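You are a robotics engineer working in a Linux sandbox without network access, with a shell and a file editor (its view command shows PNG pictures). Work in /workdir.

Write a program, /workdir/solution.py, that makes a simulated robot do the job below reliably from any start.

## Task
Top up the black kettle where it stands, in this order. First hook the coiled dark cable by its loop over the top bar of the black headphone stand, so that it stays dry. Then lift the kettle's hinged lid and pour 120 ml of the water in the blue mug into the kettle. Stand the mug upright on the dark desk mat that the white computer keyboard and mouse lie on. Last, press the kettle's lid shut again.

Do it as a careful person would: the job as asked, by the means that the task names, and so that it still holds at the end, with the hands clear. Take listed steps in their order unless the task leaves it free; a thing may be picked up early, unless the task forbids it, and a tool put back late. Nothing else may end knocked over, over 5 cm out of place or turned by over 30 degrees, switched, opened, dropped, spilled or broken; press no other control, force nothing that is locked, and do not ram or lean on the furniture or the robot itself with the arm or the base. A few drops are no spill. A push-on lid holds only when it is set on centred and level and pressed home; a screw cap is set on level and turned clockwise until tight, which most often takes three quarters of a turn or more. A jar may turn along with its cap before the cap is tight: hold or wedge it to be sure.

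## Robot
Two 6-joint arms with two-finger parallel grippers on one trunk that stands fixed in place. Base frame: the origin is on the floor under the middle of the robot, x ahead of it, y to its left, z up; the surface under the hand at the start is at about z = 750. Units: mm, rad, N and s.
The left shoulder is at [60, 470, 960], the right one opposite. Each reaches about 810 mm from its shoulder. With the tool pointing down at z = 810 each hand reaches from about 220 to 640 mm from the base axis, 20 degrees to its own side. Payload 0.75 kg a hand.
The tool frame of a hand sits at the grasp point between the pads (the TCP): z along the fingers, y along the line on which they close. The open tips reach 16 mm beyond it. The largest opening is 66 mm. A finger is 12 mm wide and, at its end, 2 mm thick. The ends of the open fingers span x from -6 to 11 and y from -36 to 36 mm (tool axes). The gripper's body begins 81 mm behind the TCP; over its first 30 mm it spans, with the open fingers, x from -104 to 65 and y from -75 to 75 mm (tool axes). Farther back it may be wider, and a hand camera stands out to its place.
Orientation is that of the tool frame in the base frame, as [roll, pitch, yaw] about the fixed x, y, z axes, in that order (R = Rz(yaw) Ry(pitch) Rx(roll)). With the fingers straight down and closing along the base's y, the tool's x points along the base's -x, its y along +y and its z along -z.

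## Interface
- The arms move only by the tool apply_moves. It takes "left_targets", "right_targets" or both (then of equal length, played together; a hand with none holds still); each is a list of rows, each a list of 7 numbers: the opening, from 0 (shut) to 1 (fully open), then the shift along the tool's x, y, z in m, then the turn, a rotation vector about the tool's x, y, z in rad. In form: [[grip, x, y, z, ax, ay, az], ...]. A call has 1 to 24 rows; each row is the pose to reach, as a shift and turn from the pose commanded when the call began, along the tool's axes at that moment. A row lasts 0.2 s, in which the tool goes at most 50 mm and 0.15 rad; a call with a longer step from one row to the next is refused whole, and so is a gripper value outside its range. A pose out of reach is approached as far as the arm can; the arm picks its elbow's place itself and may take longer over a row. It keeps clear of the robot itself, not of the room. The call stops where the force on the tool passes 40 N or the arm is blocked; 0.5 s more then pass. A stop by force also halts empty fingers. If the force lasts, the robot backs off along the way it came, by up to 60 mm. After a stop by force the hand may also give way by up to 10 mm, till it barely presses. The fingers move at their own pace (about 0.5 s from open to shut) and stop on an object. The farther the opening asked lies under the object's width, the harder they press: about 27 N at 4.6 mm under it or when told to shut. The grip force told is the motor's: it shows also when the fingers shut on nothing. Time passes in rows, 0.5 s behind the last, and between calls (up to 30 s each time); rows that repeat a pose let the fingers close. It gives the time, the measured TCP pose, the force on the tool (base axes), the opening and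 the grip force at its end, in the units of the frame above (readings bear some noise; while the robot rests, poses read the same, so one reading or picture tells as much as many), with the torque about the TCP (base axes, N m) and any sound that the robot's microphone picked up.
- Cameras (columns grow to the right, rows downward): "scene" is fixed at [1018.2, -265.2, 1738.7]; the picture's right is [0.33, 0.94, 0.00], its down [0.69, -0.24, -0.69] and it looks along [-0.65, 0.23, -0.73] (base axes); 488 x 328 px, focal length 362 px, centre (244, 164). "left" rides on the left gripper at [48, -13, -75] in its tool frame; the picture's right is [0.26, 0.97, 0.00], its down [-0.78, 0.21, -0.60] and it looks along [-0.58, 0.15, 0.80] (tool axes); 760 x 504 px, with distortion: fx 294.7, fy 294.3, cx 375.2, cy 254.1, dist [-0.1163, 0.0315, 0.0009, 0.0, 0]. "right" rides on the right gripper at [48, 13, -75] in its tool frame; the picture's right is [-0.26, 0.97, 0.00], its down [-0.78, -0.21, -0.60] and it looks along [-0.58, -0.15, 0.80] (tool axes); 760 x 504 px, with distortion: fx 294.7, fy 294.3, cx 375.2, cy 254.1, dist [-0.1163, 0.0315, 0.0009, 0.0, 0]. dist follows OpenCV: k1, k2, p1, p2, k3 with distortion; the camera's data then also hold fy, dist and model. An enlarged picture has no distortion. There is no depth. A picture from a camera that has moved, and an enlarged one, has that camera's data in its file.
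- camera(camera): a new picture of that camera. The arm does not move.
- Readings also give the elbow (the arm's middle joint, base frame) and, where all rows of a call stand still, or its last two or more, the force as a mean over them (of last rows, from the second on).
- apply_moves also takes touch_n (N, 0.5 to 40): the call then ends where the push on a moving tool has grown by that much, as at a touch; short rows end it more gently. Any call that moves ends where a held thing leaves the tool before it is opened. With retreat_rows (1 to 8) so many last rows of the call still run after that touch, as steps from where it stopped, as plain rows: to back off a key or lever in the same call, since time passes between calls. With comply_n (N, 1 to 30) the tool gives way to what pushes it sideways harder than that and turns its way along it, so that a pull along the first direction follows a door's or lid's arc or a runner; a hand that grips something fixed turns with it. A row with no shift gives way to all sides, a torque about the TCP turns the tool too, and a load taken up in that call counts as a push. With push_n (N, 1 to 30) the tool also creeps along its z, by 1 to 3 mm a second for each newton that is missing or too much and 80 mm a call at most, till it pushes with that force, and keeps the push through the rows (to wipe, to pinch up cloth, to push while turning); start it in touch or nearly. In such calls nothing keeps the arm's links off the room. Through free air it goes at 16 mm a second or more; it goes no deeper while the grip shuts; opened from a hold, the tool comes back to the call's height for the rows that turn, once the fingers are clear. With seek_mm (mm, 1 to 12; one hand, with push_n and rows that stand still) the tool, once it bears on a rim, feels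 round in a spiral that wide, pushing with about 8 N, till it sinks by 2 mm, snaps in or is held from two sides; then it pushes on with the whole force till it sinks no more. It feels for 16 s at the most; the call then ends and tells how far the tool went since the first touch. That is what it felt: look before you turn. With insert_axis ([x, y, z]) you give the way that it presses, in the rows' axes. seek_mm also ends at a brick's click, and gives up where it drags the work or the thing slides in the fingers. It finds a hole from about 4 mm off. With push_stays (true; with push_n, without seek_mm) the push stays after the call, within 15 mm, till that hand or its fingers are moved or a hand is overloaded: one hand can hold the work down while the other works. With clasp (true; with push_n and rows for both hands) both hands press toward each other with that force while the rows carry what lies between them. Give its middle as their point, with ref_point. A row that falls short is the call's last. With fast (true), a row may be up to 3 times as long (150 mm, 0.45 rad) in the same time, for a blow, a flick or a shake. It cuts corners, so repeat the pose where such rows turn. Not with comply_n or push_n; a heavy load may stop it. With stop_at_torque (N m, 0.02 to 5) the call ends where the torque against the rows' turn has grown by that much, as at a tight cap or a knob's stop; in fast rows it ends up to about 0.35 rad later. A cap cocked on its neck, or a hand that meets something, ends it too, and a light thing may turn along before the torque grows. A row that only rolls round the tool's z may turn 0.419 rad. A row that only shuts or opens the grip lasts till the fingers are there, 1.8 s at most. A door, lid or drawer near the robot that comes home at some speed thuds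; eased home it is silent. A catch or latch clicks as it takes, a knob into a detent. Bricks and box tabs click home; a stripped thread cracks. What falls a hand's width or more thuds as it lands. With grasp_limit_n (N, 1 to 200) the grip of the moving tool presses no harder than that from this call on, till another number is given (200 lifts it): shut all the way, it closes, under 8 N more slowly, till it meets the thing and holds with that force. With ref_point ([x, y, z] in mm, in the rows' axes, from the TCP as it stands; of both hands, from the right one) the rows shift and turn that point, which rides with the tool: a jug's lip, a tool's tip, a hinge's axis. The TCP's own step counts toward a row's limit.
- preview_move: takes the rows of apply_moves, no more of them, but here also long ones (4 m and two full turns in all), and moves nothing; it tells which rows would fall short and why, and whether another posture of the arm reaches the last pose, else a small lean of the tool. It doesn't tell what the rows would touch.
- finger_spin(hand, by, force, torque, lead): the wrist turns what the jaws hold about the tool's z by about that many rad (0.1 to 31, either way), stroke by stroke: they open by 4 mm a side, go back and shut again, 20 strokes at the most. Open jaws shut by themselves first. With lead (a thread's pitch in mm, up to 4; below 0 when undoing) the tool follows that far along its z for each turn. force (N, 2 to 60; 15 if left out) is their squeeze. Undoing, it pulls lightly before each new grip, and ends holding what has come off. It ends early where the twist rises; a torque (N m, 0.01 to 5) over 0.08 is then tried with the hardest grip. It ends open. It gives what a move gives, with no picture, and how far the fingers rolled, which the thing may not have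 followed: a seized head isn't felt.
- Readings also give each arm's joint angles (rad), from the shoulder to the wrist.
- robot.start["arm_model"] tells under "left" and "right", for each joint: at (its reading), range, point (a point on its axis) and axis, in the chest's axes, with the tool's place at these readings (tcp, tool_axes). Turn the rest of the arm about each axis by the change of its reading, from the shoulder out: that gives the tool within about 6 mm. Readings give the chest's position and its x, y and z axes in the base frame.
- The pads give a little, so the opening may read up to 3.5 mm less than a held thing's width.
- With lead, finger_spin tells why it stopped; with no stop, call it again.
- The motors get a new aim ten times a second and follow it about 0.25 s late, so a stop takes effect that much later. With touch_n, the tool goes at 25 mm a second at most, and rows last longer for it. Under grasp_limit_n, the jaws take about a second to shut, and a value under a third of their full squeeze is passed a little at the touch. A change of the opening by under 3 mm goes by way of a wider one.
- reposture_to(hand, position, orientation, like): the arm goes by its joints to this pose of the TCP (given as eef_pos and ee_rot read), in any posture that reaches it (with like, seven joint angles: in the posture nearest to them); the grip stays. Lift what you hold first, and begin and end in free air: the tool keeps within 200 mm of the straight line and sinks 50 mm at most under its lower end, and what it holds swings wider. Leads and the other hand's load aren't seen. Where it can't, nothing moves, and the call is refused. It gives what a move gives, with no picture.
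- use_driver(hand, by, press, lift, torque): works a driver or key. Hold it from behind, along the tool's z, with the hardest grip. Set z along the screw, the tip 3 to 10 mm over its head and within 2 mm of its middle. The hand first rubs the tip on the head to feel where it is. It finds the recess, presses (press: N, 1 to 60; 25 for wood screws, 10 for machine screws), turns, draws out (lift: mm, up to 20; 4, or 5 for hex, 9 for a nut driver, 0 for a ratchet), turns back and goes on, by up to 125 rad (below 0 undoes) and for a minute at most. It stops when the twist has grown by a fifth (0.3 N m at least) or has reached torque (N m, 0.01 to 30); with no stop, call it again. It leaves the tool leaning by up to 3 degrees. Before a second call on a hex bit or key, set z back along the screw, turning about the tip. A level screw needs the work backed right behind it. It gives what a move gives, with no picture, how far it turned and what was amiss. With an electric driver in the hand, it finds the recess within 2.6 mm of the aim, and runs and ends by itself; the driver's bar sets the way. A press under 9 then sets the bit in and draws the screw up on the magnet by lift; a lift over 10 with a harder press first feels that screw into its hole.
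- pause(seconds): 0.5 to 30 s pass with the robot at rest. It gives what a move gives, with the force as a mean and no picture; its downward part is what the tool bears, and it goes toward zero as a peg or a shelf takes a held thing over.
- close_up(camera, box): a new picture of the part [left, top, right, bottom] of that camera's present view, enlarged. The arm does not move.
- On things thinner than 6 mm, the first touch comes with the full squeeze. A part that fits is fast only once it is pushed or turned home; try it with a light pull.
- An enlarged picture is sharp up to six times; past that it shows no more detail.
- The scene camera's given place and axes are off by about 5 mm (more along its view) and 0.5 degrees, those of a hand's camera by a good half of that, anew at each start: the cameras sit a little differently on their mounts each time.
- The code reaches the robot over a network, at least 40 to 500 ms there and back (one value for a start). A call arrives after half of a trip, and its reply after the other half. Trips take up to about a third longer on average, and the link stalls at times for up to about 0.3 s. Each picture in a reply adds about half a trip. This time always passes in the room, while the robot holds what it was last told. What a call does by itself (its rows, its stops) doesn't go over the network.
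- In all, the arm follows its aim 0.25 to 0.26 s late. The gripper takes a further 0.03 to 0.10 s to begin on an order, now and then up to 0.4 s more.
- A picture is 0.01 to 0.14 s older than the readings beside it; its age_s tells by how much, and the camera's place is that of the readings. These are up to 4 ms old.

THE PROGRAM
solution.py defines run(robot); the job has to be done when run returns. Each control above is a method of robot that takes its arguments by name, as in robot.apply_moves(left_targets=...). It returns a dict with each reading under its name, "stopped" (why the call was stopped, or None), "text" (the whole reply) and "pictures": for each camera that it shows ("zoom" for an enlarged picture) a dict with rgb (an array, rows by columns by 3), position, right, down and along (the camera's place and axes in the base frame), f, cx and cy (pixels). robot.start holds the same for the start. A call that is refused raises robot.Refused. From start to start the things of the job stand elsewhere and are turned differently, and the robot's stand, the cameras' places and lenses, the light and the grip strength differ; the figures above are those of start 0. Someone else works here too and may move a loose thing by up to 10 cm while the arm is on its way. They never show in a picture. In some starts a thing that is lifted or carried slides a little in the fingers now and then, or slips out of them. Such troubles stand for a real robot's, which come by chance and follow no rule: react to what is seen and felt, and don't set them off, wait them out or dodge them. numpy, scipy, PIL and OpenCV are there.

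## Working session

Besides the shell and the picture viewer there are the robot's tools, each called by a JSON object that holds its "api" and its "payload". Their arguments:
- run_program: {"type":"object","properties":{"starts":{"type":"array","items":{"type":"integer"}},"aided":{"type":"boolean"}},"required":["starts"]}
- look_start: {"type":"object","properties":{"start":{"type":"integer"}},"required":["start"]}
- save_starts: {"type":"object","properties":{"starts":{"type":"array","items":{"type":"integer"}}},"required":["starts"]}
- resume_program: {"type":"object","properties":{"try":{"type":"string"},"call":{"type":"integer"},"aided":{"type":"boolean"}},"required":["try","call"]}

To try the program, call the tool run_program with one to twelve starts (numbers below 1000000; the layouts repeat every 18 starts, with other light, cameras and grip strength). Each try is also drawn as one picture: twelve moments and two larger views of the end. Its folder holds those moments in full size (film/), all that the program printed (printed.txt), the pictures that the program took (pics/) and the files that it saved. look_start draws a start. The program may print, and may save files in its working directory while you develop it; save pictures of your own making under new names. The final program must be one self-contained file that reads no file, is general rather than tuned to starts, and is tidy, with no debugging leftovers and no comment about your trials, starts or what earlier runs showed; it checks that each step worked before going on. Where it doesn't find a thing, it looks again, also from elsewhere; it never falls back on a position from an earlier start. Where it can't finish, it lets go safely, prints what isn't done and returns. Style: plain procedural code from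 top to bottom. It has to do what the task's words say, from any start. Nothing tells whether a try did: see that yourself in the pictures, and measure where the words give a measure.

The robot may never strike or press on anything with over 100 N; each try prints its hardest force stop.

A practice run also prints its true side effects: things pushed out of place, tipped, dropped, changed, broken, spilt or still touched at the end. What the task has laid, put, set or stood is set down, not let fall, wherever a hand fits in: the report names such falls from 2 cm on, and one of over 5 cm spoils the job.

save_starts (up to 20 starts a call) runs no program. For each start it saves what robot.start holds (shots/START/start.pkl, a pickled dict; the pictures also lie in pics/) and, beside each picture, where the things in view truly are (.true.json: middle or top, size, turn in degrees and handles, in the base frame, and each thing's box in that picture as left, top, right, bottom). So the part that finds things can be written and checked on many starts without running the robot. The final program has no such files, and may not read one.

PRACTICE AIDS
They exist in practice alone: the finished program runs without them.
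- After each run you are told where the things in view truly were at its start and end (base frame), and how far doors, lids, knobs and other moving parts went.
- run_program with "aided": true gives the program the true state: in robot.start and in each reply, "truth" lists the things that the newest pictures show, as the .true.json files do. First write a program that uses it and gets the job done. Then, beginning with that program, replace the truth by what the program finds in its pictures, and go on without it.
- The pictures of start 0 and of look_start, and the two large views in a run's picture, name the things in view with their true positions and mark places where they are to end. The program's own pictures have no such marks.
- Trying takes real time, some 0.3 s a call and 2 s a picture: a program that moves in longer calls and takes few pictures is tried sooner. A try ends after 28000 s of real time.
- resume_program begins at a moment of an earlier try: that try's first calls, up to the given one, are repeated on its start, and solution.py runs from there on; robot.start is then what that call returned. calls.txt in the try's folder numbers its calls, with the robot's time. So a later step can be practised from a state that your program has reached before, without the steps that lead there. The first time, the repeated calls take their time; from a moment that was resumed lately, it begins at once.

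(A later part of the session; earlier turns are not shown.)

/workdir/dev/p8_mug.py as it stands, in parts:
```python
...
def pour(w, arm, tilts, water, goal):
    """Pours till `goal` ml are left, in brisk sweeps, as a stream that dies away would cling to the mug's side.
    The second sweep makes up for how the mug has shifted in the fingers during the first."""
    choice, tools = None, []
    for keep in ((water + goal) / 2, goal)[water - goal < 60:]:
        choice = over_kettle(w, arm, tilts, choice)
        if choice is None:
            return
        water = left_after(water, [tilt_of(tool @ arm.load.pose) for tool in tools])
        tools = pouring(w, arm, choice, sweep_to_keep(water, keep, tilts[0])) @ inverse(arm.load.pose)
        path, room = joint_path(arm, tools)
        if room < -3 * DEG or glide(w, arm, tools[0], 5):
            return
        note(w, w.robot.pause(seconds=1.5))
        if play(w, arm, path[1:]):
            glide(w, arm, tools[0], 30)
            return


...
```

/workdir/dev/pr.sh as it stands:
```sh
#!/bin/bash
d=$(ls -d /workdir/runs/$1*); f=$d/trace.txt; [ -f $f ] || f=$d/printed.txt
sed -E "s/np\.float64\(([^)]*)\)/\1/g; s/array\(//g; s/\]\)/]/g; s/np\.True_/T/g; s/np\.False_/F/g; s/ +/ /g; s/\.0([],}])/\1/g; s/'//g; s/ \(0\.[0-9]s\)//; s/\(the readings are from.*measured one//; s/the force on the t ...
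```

{"api": "run_program", "payload": {"starts": [0,1,3,5,11,17], "aided": true}}

```text
start 0: the program ran to its end; ended at 288 s after 116 calls; force stops 0; side effects: headphone stand was pushed out of place; picture: runs/023_start0/film.png
truly, at the start (base frame, mm): coiled cable middle [379.0, -242.0, 757.0], turned -179.0 degrees; headphone stand top [398.0, -406.0, 1020.0], turned -55.0 degrees; kettle lid middle [433.0, -68.0, 949.0], turned to -0.0 degrees (shut 0.0, open 82.0); mug middle [370.0, 230.0, 797.0], turned -116.0 degrees; kettle middle [426.0, -41.0, 848.0], turned 104.0 degrees; desk mat middle [716.0, 305.0, 751.0], turned -91.0 degrees; headphone stand middle [405.0, -401.0, 890.0], turned -55.0 degrees
truly, at the end (base frame, mm): headphone stand top [391.0, -340.0, 1020.0], turned -66.0 degrees; kettle lid middle [433.0, -68.0, 949.0], turned to -0.0 degrees (shut 0.0, open 82.0); mug middle [370.0, 230.0, 797.0], turned -116.0 degrees; kettle middle [426.0, -41.0, 848.0], turned 104.0 degrees; desk mat middle [716.0, 305.0, 751.0], turned -91.0 degrees; headphone stand middle [399.0, -337.0, 890.0], turned -66.0 degrees
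truly, parts that move: kettle lid turns from 0 (shut) to 82 (open) degrees: -0 at the start, -0 to -0 on the way, -0 at the end; kettle switch turns from 0 (shut) to 14 (open) degrees: -0 at the start, -0 to -0 on the way, -0 at the end; mouse button slides from 0 (shut) to 1 (open) mm: -0 at the start, -0 to -0 on the way, -0 at the end
    raise RuntimeError(f"the {name} can't be found")
RuntimeError: the cable can't be found

start 1: the program ran to its end; ended at 309 s after 115 calls; force stops 0; side effects: mug blue is still touched; picture: runs/023_start1/film.png
truly, at the start (base frame, mm): coiled cable middle [267.0, -280.0, 757.0], turned -126.0 degrees; headphone stand top [432.0, -458.0, 1020.0], turned -176.0 degrees; kettle lid middle [421.0, -93.0, 949.0], turned to -0.0 degrees (shut 0.0, open 82.0); mug middle [399.0, 215.0, 797.0], turned 38.0 degrees; kettle middle [420.0, -121.0, 848.0], turned -90.0 degrees; desk mat middle [666.0, 255.0, 751.0], turned -91.0 degrees; kettle switch middle [323.0, -145.0, 772.0], turned to -0.0 degrees (shut 0.0, open 14.0)
truly, at the end (base frame, mm): coiled cable middle [426.0, -418.0, 977.0], turned 14.0 degrees; headphone stand top [428.0, -447.0, 1020.0], turned -168.0 degrees; kettle lid middle [420.0, -144.0, 1006.0], turned to 82.0 degrees (shut 0.0, open 82.0); mug middle [391.0, 217.0, 845.0], turned 43.0 degrees; kettle middle [420.0, -122.0, 848.0], turned -90.0 degrees; desk mat middle [666.0, 255.0, 751.0], turned -91.0 degrees; right ctrl key middle [709.0, 216.0, 759.0], slid to -0.0 (shut 0.0, open 2.0); menu key middle [709.0, 244.0, 759.0], slid to -0.0 (shut 0.0, open 2.0); number pad zero key middle [708.0, 120.0, 759.0], slid to -0.0 (shut 0.0, open 2.0); right alt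 key middle [709.0, 271.0, 759.0], slid to -0.0 (shut 0.0, open 2.0); right shift key middle [728.0, 227.0, 760.0], slid to -0.0 (shut 0.0, open 2.0); space key middle [710.0, 344.0, 759.0], slid to -0.0 (shut 0.0, open 2.0); enter key middle [746.0, 222.0, 761.0], slid to -0.0 (shut 0.0, open 2.0); kettle switch middle [323.0, -145.0, 772.0], turned to 0.0 degrees (shut 0.0, open 14.0); n key middle [729.0, 336.0, 760.0], slid to -0.0 (shut 0.0, open 2.0); backslash key middle [765.0, 215.0, 761.0], slid to -0.0 (shut 0.0, open 2.0)
truly, parts that move: kettle lid turns from 0 (shut) to 82 (open) degrees: -0 at the start, -0 to 82 on the way, 82 at the end; kettle switch turns from 0 (shut) to 14 (open) degrees: -0 at the start, -0 to -0 on the way, 0 at the end; space key slides from 0 (shut) to 2 (open) mm: -0 at the start, -0 to -0 on the way, -0 at the end; right alt key slides from 0 (shut) to 2 (open) mm: -0 at the start, -0 to -0 on the way, -0 at the end; number pad comma key slides from 0 (shut) to 2 (open) mm: -0 at the start, -0 to -0 on the way, -0 at the end; number pad point key slides from 0 (shut) to 2 (open) mm: -0 at the start, -0 to -0 on the way, -0 at the end; mouse button slides from 0 (shut) to 1 (open) mm: -0 at the start, -0 to -0 on the way, -0 at the end; number pad ok key slides from 0 (shut) to 2 (open) mm: -0 at the start, -0 to -0 on the way, -0 at the end
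TypeError: slice indices must be integers or None or have an __index__ method

start 3: the program ran to its end; ended at 259 s after 103 calls; force stops 0; side effects: mug blue is still touched; picture: runs/023_start3/film.png
truly, at the start (base frame, mm): coiled cable middle [381.0, -229.0, 757.0], turned 4.0 degrees; headphone stand top [468.0, -373.0, 1020.0], turned -177.0 degrees; kettle lid middle [384.0, -22.0, 949.0], turned to -0.0 degrees (shut 0.0, open 82.0); mug middle [439.0, 202.0, 797.0], turned 62.0 degrees; kettle middle [412.0, -23.0, 848.0], turned -2.0 degrees; desk mat middle [716.0, 305.0, 751.0], turned -91.0 degrees; kettle switch middle [433.0, -120.0, 772.0], turned to -0.0 degrees (shut 0.0, open 14.0)
truly, at the end (base frame, mm): coiled cable middle [471.0, -380.0, 977.0], turned -5.0 degrees; headphone stand top [468.0, -373.0, 1020.0], turned -177.0 degrees; kettle lid middle [427.0, -23.0, 1005.0], turned to 75.3 degrees (shut 0.0, open 82.0); mug middle [436.0, 195.0, 834.0], turned 50.0 degrees; kettle middle [411.0, -23.0, 848.0], turned -1.0 degrees; desk mat middle [716.0, 305.0, 751.0], turned -91.0 degrees; kettle switch middle [433.0, -120.0, 772.0], turned to 0.0 degrees (shut 0.0, open 14.0); number pad zero key middle [758.0, 170.0, 759.0], slid to -0.0 (shut 0.0, open 2.0); right shift key middle [778.0, 277.0, 760.0], slid to -0.0 (shut 0.0, open 2.0); computer mouse middle [787.0, 40.0, 767.0], turned -112.0 degrees; enter key middle [796.0, 272.0, 761.0], slid to -0.0 (shut 0.0, open 2.0); space key middle [760.0, 393.0, 759.0], slid to -0.0 (shut 0.0, open 2.0); backslash key middle [815.0, 265.0, 761.0], slid to -0.0 (shut 0.0, open 2.0)
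truly, parts that move: kettle lid turns from 0 (shut) to 82 (open) degrees: -0 at the start, -0 to 75.3 on the way, 75.3 at the end; kettle switch turns from 0 (shut) to 14 (open) degrees: -0 at the start, -0 to -0 on the way, 0 at the end; number pad comma key slides from 0 (shut) to 2 (open) mm: -0 at the start, -0 to -0 on the way, -0 at the end; number pad point key slides from 0 (shut) to 2 (open) mm: -0 at the start, -0 to -0 on the way, -0 at the end; number pad ok key slides from 0 (shut) to 2 (open) mm: -0 at the start, -0 to -0 on the way, -0 at the end; mouse button slides from 0 (shut) to 1 (open) mm: -0 at the start, -0 to -0 on the way, -0 at the end; arrow right key slides from 0 (shut) to 2 (open) mm: -0 at the start, -0 to -0 on the way, -0 at the end; number pad zero key slides from 0 (shut) to 2 (open) mm: -0 at the start, -0 to -0 on the way, -0 at the end
TypeError: slice indices must be integers or None or have an __index__ method

start 5: the program ran to its end; ended at 236 s after 96 calls; force stops 0; side effects: mug blue is still touched; picture: runs/023_start5/film.png
truly, at the start (base frame, mm): coiled cable middle [287.0, -229.0, 757.0], turned -72.0 degrees; headphone stand top [452.0, -302.0, 1020.0], turned 178.0 degrees; kettle lid middle [412.0, 6.0, 949.0], turned to -0.0 degrees (shut 0.0, open 82.0); mug middle [374.0, 180.0, 797.0], turned -38.0 degrees; kettle middle [384.0, 8.0, 848.0], turned 177.0 degrees; desk mat middle [716.0, 355.0, 751.0], turned -91.0 degrees; kettle switch middle [364.0, 105.0, 772.0], turned to -0.0 degrees (shut 0.0, open 14.0); headphone stand middle [452.0, -311.0, 890.0], turned 178.0 degrees
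truly, at the end (base frame, mm): coiled cable middle [455.0, -300.0, 976.0], turned 19.0 degrees; headphone stand top [452.0, -302.0, 1020.0], turned 178.0 degrees; kettle lid middle [362.0, 8.0, 1006.0], turned to 82.0 degrees (shut 0.0, open 82.0); mug middle [367.0, 181.0, 843.0], turned -35.0 degrees; kettle middle [384.0, 8.0, 848.0], turned 177.0 degrees; desk mat middle [716.0, 355.0, 751.0], turned -91.0 degrees; kettle switch middle [365.0, 105.0, 772.0], turned to 0.0 degrees (shut 0.0, open 14.0); number pad zero key middle [758.0, 220.0, 759.0], slid to -0.0 (shut 0.0, open 2.0); arrow left key middle [759.0, 289.0, 759.0], slid to -0.0 (shut 0.0, open 2.0); right ctrl key middle [759.0, 316.0, 759.0], slid to -0.0 (shut 0.0, open 2.0); computer mouse middle [787.0, 90.0, 767.0], turned -112.0 degrees; menu key middle [759.0, 343.0, 759.0], slid to -0.0 (shut 0.0, open 2.0); right shift key middle [778.0, 327.0, 760.0], slid to -0.0 (shut 0.0, open 2.0); right alt key middle [760.0, 371.0, 759.0], slid to -0.0 (shut 0.0, open 2.0); slash key middle [778.0, 362.0, 760.0], slid to -0.0 (shut 0.0, open 2.0); headphone stand middle [452.0, -311.0, 890.0], turned 178.0 degrees
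truly, parts that move: kettle lid turns from 0 (shut) to 82 (open) degrees: -0 at the start, -0 to 82 on the way, 82 at the end; kettle switch turns from 0 (shut) to 14 (open) degrees: -0 at the start, -0 to -0 on the way, 0 at the end; mouse button slides from 0 (shut) to 1 (open) mm: -0 at the start, -0 to -0 on the way, -0 at the end; number pad point key slides from 0 (shut) to 2 (open) mm: -0 at the start, -0 to -0 on the way, -0 at the end; number pad comma key slides from 0 (shut) to 2 (open) mm: -0 at the start, -0 to -0 on the way, -0 at the end; number pad zero key slides from 0 (shut) to 2 (open) mm: -0 at the start, -0 to -0 on the way, -0 at the end; arrow left key slides from 0 (shut) to 2 (open) mm: -0 at the start, -0 to -0 on the way, -0 at the end; arrow right key slides from 0 (shut) to 2 (open) mm: -0 at the start, -0 to -0 on the way, -0 at the end
TypeError: slice indices must be integers or None or have an __index__ method

start 11: the program ran to its end; ended at 311 s after 107 calls; force stops 0; side effects: mug blue is still touched; picture: runs/023_start11/film.png
truly, at the start (base frame, mm): coiled cable middle [248.0, -399.0, 757.0], turned 78.0 degrees; headphone stand top [409.0, -454.0, 1020.0], turned 160.0 degrees; kettle lid middle [338.0, -107.0, 949.0], turned to -0.0 degrees (shut 0.0, open 82.0); mug middle [290.0, 103.0, 797.0], turned 55.0 degrees; kettle middle [322.0, -131.0, 848.0], turned -122.0 degrees; desk mat middle [666.0, 255.0, 751.0], turned -91.0 degrees; headphone stand middle [406.0, -462.0, 890.0], turned 160.0 degrees
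truly, at the end (base frame, mm): coiled cable middle [413.0, -446.0, 976.0], turned 96.0 degrees; headphone stand top [409.0, -454.0, 1020.0], turned 160.0 degrees; kettle lid middle [311.0, -149.0, 1006.0], turned to 81.7 degrees (shut 0.0, open 82.0); mug middle [291.0, 104.0, 844.0], turned 57.0 degrees; kettle middle [322.0, -131.0, 848.0], turned -122.0 degrees; desk mat middle [666.0, 255.0, 751.0], turned -91.0 degrees; kettle switch middle [228.0, -99.0, 772.0], turned to 0.0 degrees (shut 0.0, open 14.0)
truly, parts that move: kettle lid turns from 0 (shut) to 82 (open) degrees: -0 at the start, -0 to 81.7 on the way, 81.7 at the end; kettle switch turns from 0 (shut) to 14 (open) degrees: -0 at the start, -0 to -0 on the way, 0 at the end; space key slides from 0 (shut) to 2 (open) mm: -0 at the start, -0 to -0 on the way, -0 at the end; right alt key slides from 0 (shut) to 2 (open) mm: -0 at the start, -0 to -0 on the way, -0 at the end
TypeError: slice indices must be integers or None or have an __index__ method

start 17: the program ran to its end; ended at 267 s after 97 calls; force stops 0; side effects: mug blue is still touched; picture: runs/023_start17/film.png
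truly, at the start (base frame, mm): coiled cable middle [302.0, -253.0, 757.0], turned 167.0 degrees; headphone stand top [428.0, -384.0, 1020.0], turned 170.0 degrees; kettle lid middle [353.0, -51.0, 949.0], turned to -0.0 degrees (shut 0.0, open 82.0); mug middle [375.0, 329.0, 797.0], turned 71.0 degrees; kettle middle [345.0, -24.0, 848.0], turned 106.0 degrees; desk mat middle [666.0, 305.0, 751.0], turned -91.0 degrees; kettle switch middle [432.0, 26.0, 772.0], turned to -0.0 degrees (shut 0.0, open 14.0)
truly, at the end (base frame, mm): coiled cable middle [426.0, -380.0, 976.0], turned -155.0 degrees; headphone stand top [428.0, -384.0, 1020.0], turned 170.0 degrees; kettle lid middle [339.0, -3.0, 1006.0], turned to 81.8 degrees (shut 0.0, open 82.0); mug middle [375.0, 334.0, 847.0], turned 63.0 degrees; kettle middle [345.0, -24.0, 848.0], turned 106.0 degrees; desk mat middle [666.0, 305.0, 751.0], turned -91.0 degrees; kettle switch middle [432.0, 26.0, 772.0], turned to 0.0 degrees (shut 0.0, open 14.0); menu key middle [709.0, 293.0, 759.0], slid to -0.0 (shut 0.0, open 2.0); right alt key middle [710.0, 321.0, 759.0], slid to -0.0 (shut 0.0, open 2.0); right ctrl key middle [709.0, 266.0, 759.0], slid to -0.0 (shut 0.0, open 2.0); arrow left key middle [709.0, 239.0, 759.0], slid to -0.0 (shut 0.0, open 2.0); arrow down key middle [709.0, 220.0, 759.0], slid to -0.0 (shut 0.0, open 2.0); space key middle [710.0, 393.0, 759.0], slid to -0.0 (shut 0.0, open 2.0); slash key middle [728.0, 312.0, 760.0], slid to -0.0 (shut 0.0, open 2.0); right shift key middle [728.0, 277.0, 760.0], slid to -0.0 (shut 0.0, open 2.0); point key middle [728.0, 330.0, 760.0], slid to -0.0 (shut 0.0, open 2.0)
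truly, parts that move: kettle lid turns from 0 (shut) to 82 (open) degrees: -0 at the start, -0 to 81.8 on the way, 81.8 at the end; kettle switch turns from 0 (shut) to 14 (open) degrees: -0 at the start, -0 to -0 on the way, 0 at the end; right alt key slides from 0 (shut) to 2 (open) mm: -0 at the start, -0 to -0 on the way, -0 at the end; menu key slides from 0 (shut) to 2 (open) mm: -0 at the start, -0 to -0 on the way, -0 at the end; space key slides from 0 (shut) to 2 (open) mm: -0 at the start, -0 to -0 on the way, -0 at the end; right ctrl key slides from 0 (shut) to 2 (open) mm: -0 at the start, -0 to -0 on the way, -0 at the end; alt key slides from 0 (shut) to 2 (open) mm: -0 at the start, -0 to -0 on the way, -0 at the end; arrow left key slides from 0 (shut) to 2 (open) mm: -0 at the start, -0 to -0 on the way, -0 at the end
TypeError: slice indices must be integers or None or have an __index__ method
```

```bash
cd /workdir/dev; python3 - <<'E'
s = open('p8_mug.py').read()
s = s.replace("    for keep in ((water + goal) / 2, goal)[water - goal < 60:]:","    for keep in [(water + goal) / 2, goal] if water - goal > 60 else [goal]:")
open('p8_mug.py','w').write(s)
E
./pr.sh 023_start0 | grep -v "^ *File\|^ *\^\|^ *r = \|^ *return" | head -70
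```

```text
== survey
 [41] calibrate -> 0.8655706130240901 (1.5s)
== find_things
 [41] find_mat -> ([552. 0. 750.] [1.  -0.01 0. ] (-280 660.0)) (7.0s)
 [41] calibrate -> 0.5872052733991495 (1.2s)
 [41] search kettle -> ([438.9 -67.5 104.8] 0.71 {[426 -41 848] 104 t0}) (2.1s)
 [41] search mug -> ([379.1 249.9 -112.8] 0.67 {[370 230 797] -116 t0}) (1.2s)
 [41] search stand -> ([416.8 -393.5 -144.8] 0.73 {top: [398 -406 1020] -55}) (1.2s)
 [41] search cable -> ([406.9 -237.2 -178.9] 0.74 {[379 -242 757] -179 t0}) (2.0s)
CHECKPOINT find_things call 41
== hang_cable
 [41] plan_cable right -> [0.57 0. -0.82] (7.8s)
 [43] travel right -> True
 [44] confirm cable -> (T 0.66 [406.3 -239.8 -179.2] 750.2 {[379 -242 757] -179 t0})
 [45] glide 10 right -> ([-0.6  -0.02 0.03] F [3 1.9 4.5] w 37.9)
 [46] confirm cable -> (F 0.08 [406.3 -239.8 -179.2] 750.2 {[459 -220 757] -179 t0})
 [47] glide 12 right -> ([-1.31 1.62 -3.6 ] F [-3.5 -2.1 -8.8] w 37.9)
 [48] search cable -> ([418.2 -125.0 -20.3] 0.21 {[459 -220 757] -179 t0})
 [49] travel 45 right -> True
 [50] watch 234.7 right -> True
 [50] search cable -> ([483.6 -216.4 -178.1] 0.69 {[459 -220 757] -179 t0})
 [50] plan_cable right -> [-0.2 0.05 -0.98] (5.0s)
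 [51] travel right -> True
 [52] confirm cable -> (T 0.73 [484.7 -217.6 -178.9] 750.9 {[459 -220 757] -179 t0})
 [53] glide 10 right -> ([0.75 -1.57 0.38] F [4.2 3.3 5.2] w 37.9)
 [54] confirm cable -> (T 0.72 [485.1 -218.0 -178.8] 751.4 {[459 -220 757] -179 t0})
 [55] glide 10 right -> ([0.74 -1.52 0.68] F [-0.8 -0.7 5.6] w 38.4)
 [56] grip 0 right -> 11.1
 [57] glide 12 right -> ([-0.77 -0.21 -3.31] F [-1.5 -2.1 -10.6] w 11.1)
 [58] seat_cable right -> (True 0.48 [-0.2  -30.9 19.2] [0.22 -0.02 -0.97] {[461 -222 825] 173 t0})
 [63] travel 30 right -> True
 [64] seat_cable right -> (True 0.56 [0.55 -30.5 20.4] [0.25 -0.03 -0.97] {[326 -462 1019] -160 t80})
 [64] confirm stand -> (F 0.19 [416.8 -393.5 -144.8] 750 {top: [398 -406 1020] -55})
 [65] search stand -> ([427.1 -501.3 -52.0] 0.28 {top: [398 -406 1020] -55})
 [67] travel 20 right -> True
 [68] watch 321.5 right -> True
 [68] search stand -> ([284.8 -381.9 -21.7] 0.19 {top: [398 -406 1020] -55})
 [70] travel 20 right -> True
 [71] watch 321.5 right -> True
 [71] search stand -> ([418.3 -393.6 -144.7] 0.68 {top: [398 -406 1020] -55})
 [72] seat_cable right -> (True 0.54 [-0.65 -30.8 21.0] [0.28 -0.04 -0.96] {[324 -379 1193] -115 t13})
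 [75] travel 30 right -> True
 [76] seat_cable right -> (True 0.59 [0.67 -30.9 21.1] [0.25 -0.03 -0.97] {[335 -469 1021] -62 t83})
 [76] confirm stand -> (F 0.14 [418.3 -393.6 -144.7] 750 {top: [398 -406 1020] -55})
 [77] search stand -> ([537.2 -453.9 74.5] 0.35 {top: [398 -406 1020] -55})
 [78] seat_cable right -> (True 0.58 [0.64 -31.0 21.3] [0.25 -0.03 -0.97] {[335 -469 1021] -62 t83})
 [82] travel 30 right -> True
 [83] seat_cable right -> (True 0.56 [0.46 -31.5  21.0] [0.24 -0.02 -0.97] {[538 -361 1027] 177 t79})
 [83] confirm stand -> (F 0.1 [537.2 -453.9 74.5] 750 {top: [398 -406 1020] -55})
 [84] search stand -> ([413.8 -401.4 -149.4] 0.37 {top: [398 -406 1020] -55})
 [85] seat_cable right -> (True 0.56 [0.27 -31.5 21.3] [0.24 -0.02 -0.97] {[538 -361 1027] 177 t79})
 [89] travel 30 right -> True
 [90] seat_cable right -> (True 0.55 [0.44 -31.1 21.7] [0.25 -0.02 -0.97] {[320 -465 1018] -158 t82})
 [90] confirm stand -> (F 0.09 [413.8 -401.4 -149.4] 750 {top: [398 -406 1020] -55})
 [91] search stand -> ([438.9 -511.8 -91.8] 0.36 {top: [398 -406 1020] -55})
 [92] seat_cable right -> (True 0.55 [0.45 -31.0 21.6] [0.25 -0.02 -0.97] {[320 -465 1018] -158 t82})
 [94] travel 30 right -> True
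 [95] seat_cable right -> (True 0.55 [1.2  -30.7 21.9 ] [0.25 -0.02 -0.97] {[405 -614 1027] 161 t92})
 [95] confirm stand -> (T 0.31 [440.1 -512.8  -95.3] 749.9 {top: [398 -406 1020] -55})
 [96] glide 8 right -> ([-0.4  -0.22 0.76] F [8.4 -13.6 -6.9] w 10.2)
 [97] seat_cable right -> (True 0.55 [1.57 -30.4  22.1] [0.26 -0.02 -0.97] {[401 -598 1022] 158 t92})
 [97] confirm stand -> (T 0.29 [438.2 -512.8 -98.1] 749.9 {top: [398 -406 1020] -55})
 [98] glide 8 right -> ([0.21 -0.04 -0.69] F [8.1 -10.6 -8.3] w 10.2)
 [99] grip 19.0 right -> 19.7
 [100] glide 8 right -> ([0.08 0.04 -0.1 ] F [-6.3 11.4 3.6] w 19.7)
 [101] travel 45 right -> True
 [102] watch 130 right -> True
 [102] confirm stand -> (F 0.09 [438.2 -512.8 -98.1] 749.9 {top: [398 -406 1020] -55})
 [103] travel 45 right -> True
 [104] watch 130 right -> True
```

View /workdir/runs/023_start0/film.png

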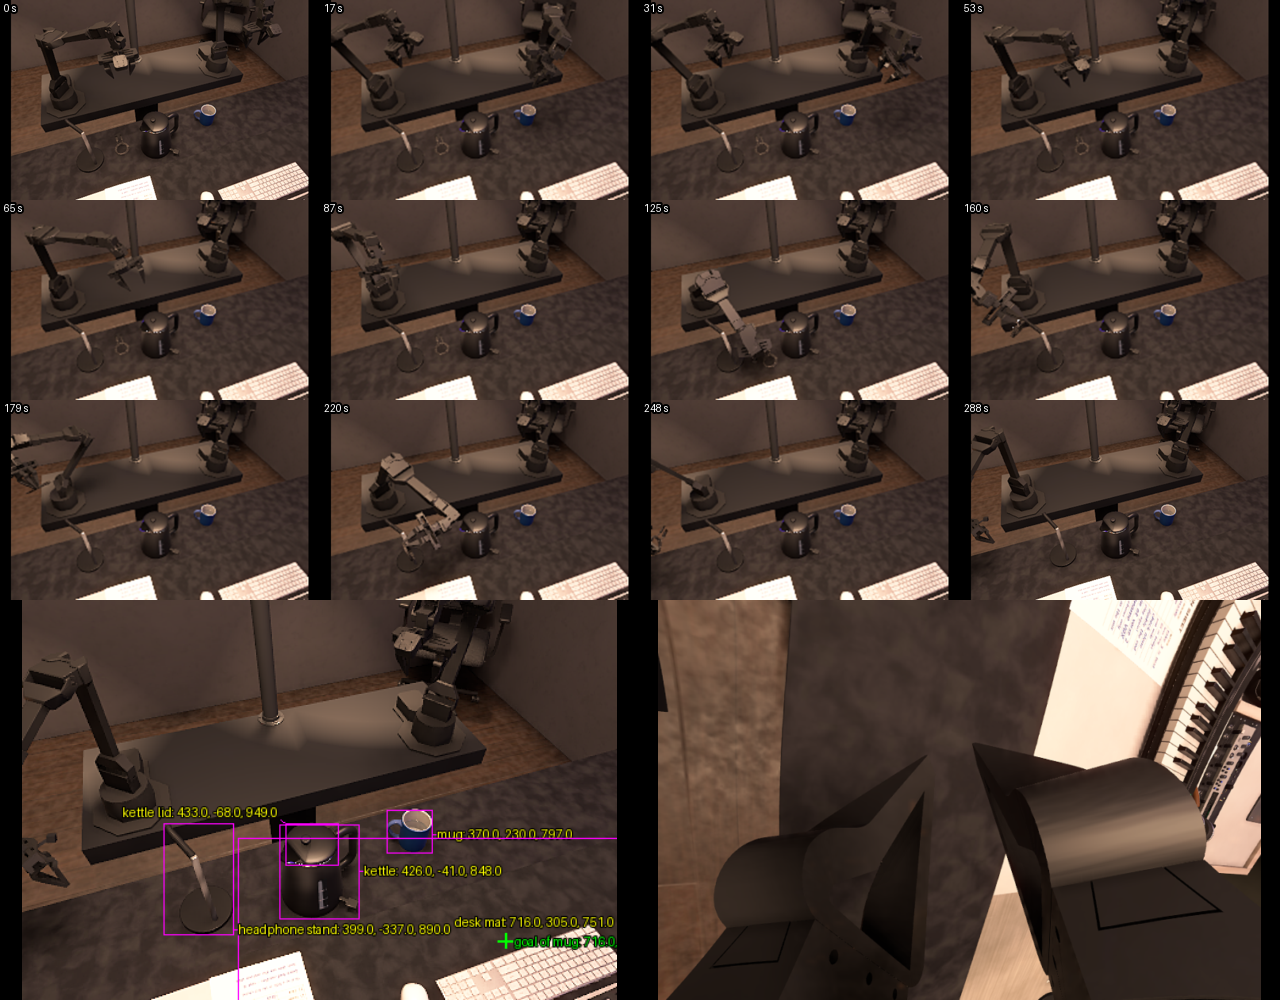

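```bash
cd /workdir/dev; python3 sh.py 023_start0 64 68 76 97
```

```text
(no output)
```

View /workdir/pics/m.png

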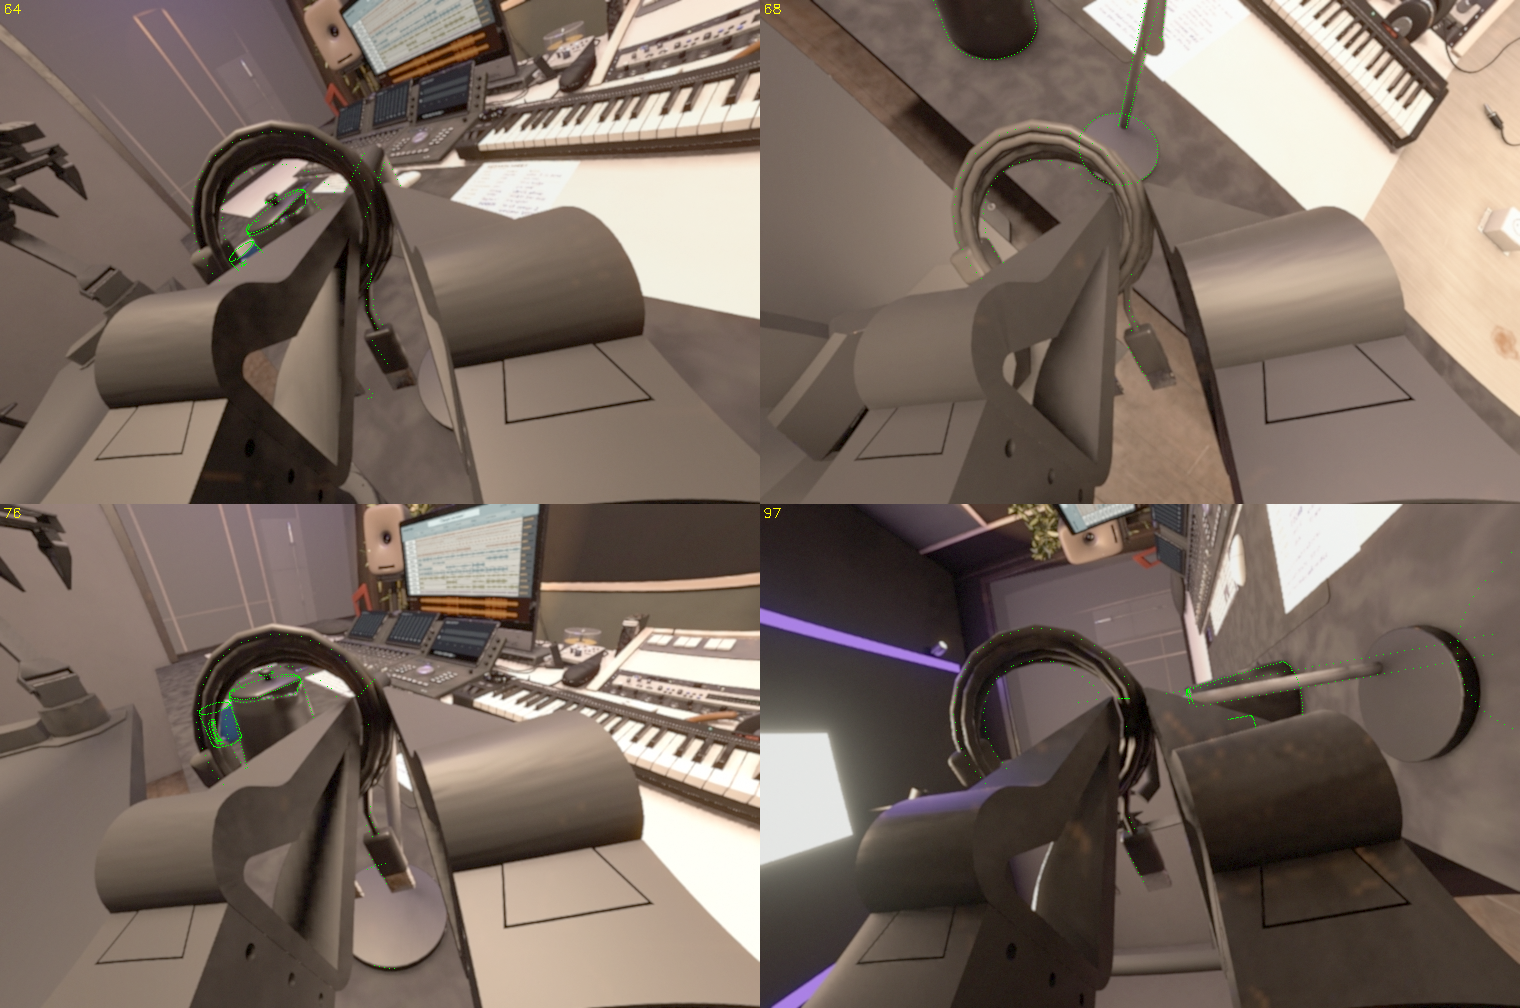

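```bash
cd /workdir/dev; ./pr.sh 023_start1 | sed -n '/== hang_cable/,/== top_up/p' | grep -v "travel\|CHECK"; for s in 3 5 11 17; do echo "--- $s"; ./pr.sh 023_start$s | grep "confirm stand\|hanging_s\|search\|STOP\|fit_kettle\|gauge\|seat_mug" | cut -c1-150; done
```

```text
--- 3
 [41] search kettle -> ([377.4 -24.6 -0.5 ] 0.7 {[412 -23 848] -2 t0}) (2.5s)
 [41] search mug -> ([428.6 184.0 64.2] 0.6 {[439 202 797] 62 t0}) (1.1s)
 [41] search stand -> ([464.8  -388.8 92.7] 0.8 {top: [468 -373 1020] -177}) (1.2s)
 [41] search cable -> ([358.5 -231.3 3.2 ] 0.75 {[381 -229 757] 4 t0}) (1.8s)
 [47] search cable -> ([448.9 -223.2 -2.43] 0.59 {[477 -223 757] -1 t0})
 [58] confirm stand -> (T 0.43 [465.7 -387.0 92.5] 749.8 {top: [468 -373 1020] -177})
 [60] confirm stand -> (T 0.43 [465.5 -386.9 92.4] 749.6 {top: [468 -373 1020] -177})
 [65] confirm stand -> (T 0.65 [464.6 -390.0 92.8 ] 749.3 {top: [468 -373 1020] -177})
 [65] hanging_support -> 0.48554494042291396
 [83] fit_kettle -> (True 0.49 [380.4 -26.4 -1.57] 72.8 {[427 -23 1005] now: 75.3})
 [88] gauge left -> 180.7
 [91] fit_kettle -> (True 0.57 [376.1 -23.3 -2.05] 74.6 {[427 -23 1005] now: 75.3})
 [100] seat_mug left -> (True 2.6 [5. -36. -2.] [0.46 -0.03 -0.89] w 4.7 bend 93 F 7 {[438 195 799] 50 t3})
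 [103] seat_mug left -> (True 1.2 [5. -36. -2.] [0.47 -0.03 -0.88] w 4.7 bend 93 F 17 {[436 195 834] 50 t1})
--- 5
 [40] search kettle -> ([421.2 0.38 176.0] 0.69 {[384 8 848] 177 t0}) (1.8s)
 [40] search mug -> ([367.1  185.7 -39.6] 0.64 {[374 180 797] -38 t0}) (1.0s)
 [40] search stand -> ([452.9  -318.8 87.3] 0.74 {top: [452 -302 1020] 178}) (1.1s)
 [40] search cable -> ([285.5 -210.9 -73.4] 0.64 {[287 -229 757] -72 t0}) (1.6s)
 [53] confirm stand -> (T 0.71 [453.0 -318.5 85.8 ] 749 {top: [452 -302 1020] 178})
 [55] confirm stand -> (T 0.71 [453.2 -318.9  85.9 ] 748.3 {top: [452 -302 1020] 178})
 [60] confirm stand -> (T 0.59 [453.9 -319.8 86.1] 748.8 {top: [452 -302 1020] 178})
 [60] hanging_support -> 0.42874493222103566
 [76] fit_kettle -> (True 0.53 [420.1 0.75 176.1] 81.8 {[362 8 1006] now: 82})
 [81] gauge left -> 188.8
 [84] fit_kettle -> (True 0.62 [417.5 0.46 176.8] 79.2 {[362 8 1006] now: 82})
 [93] seat_mug left -> (True 1.4 [7. 34. -11.] [0.45 0.04 -0.89] w 7.4 bend 99 F 16 {[370 180 805] -35 t0})
 [96] seat_mug left -> (True 0.8 [7. 34. -11.] [0.45 0.04 -0.89] w 7.4 bend 96 F 15 {[367 181 843] -35 t1})
--- 11
 [40] search kettle -> ([344.8 -104.7 -121.7] 0.7 {[322 -131 848] -122 t0}) (2.2s)
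 [40] search mug -> ([286.7 86.5 56.9] 0.61 {[290 103 797] 55 t0}) (1.1s)
 [40] search stand -> ([406.4 -468.5 71.2] 0.67 {top: [409 -454 1020] 160}) (1.1s)
 [40] search cable -> ([244.6 -419.7 75.7] 0.74 {[248 -399 757] 78 t0}) (2.4s)
 STOP call 47 stopped in row 10 (right hand): the held thing left the tool; the commanded pose is now the measured one
 [49] search cable -> ([243.7 -418.5 79.5] 0.67 {[249 -401 757] 82 t0})
 [61] confirm stand -> (T 0.36 [407.3 -467.0 71.3] 749.3 {top: [409 -454 1020] 160})
 [63] confirm stand -> (T 0.42 [407.4 -468.8 75.0] 748.8 {top: [409 -454 1020] 160})
 [68] confirm stand -> (T 0.38 [408.9 -469.3  74.1] 748.7 {top: [409 -454 1020] 160})
 [68] hanging_support -> 0.4867204803856585
 [87] fit_kettle -> (True 0.65 [343.0 -109.1 -123.9] 81.4 {[311 -149 1006] now: 81.7})
 [92] gauge left -> 177.3
 [95] fit_kettle -> (True 0.63 [344.7 -106.5 -122.1 ] 81.5 {[311 -149 1006] now: 81.7})
 [104] seat_mug left -> (True 2.2 [5. 34. -10.] [0.46 0.03 -0.89] w 6.8 bend 65 F 15 {[289 106 806] 57 t2})
 [107] seat_mug left -> (True 0.6 [5. 34. -10.] [0.46 0.03 -0.89] w 6.8 bend 64 F 15 {[291 104 844] 57 t0})
--- 17
 [41] search kettle -> ([354.1 -59.4 105.2 ] 0.67 {[345 -24 848] 106 t0}) (2.2s)
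 [41] search mug -> ([369.8 309.7 70.4] 0.68 {[375 329 797] 71 t0}) (1.4s)
 [41] search stand -> ([424.9 -401.1 79.5 ] 0.75 {top: [428 -384 1020] 170}) (1.2s)
 [41] search cable -> ([319.3 -261.5 166.1] 0.76 {[302 -253 757] 167 t0}) (1.5s)
 [52] confirm stand -> (T 0.7 [425.1 -398.7 78.8] 750.1 {top: [428 -384 1020] 170})
 [54] confirm stand -> (T 0.69 [425.1 -398.7 78.4] 750.1 {top: [428 -384 1020] 170})
 [59] confirm stand -> (T 0.53 [425.0 -399.3 78.4 ] 750 {top: [428 -384 1020] 170})
 [59] hanging_support -> 0.42491520203721467
 [77] fit_kettle -> (True 0.57 [352.1 -54.2 105.8] 81.3 {[339 -3 1006] now: 81.8})
 [82] gauge left -> 183.8
 [85] fit_kettle -> (True 0.57 [350.8  -54.8  106.0] 81.2 {[339 -3 1006] now: 81.8})
 [94] seat_mug left -> (True 3.6 [5. -35. -10.] [0.42 0.01 -0.91] w 7.5 bend 91 F 16 {[373 331 809] 70 t3})
 [97] seat_mug left -> (True 7.2 [6. -36. -8.] [0.3  0.02 -0.95] w 5.5 bend 91 F 14 {[375 334 847] 63 t6})./pr.sh: line 2: [: too many arguments
sed: read error on /workdir/runs/023_start1: Is a directory
```

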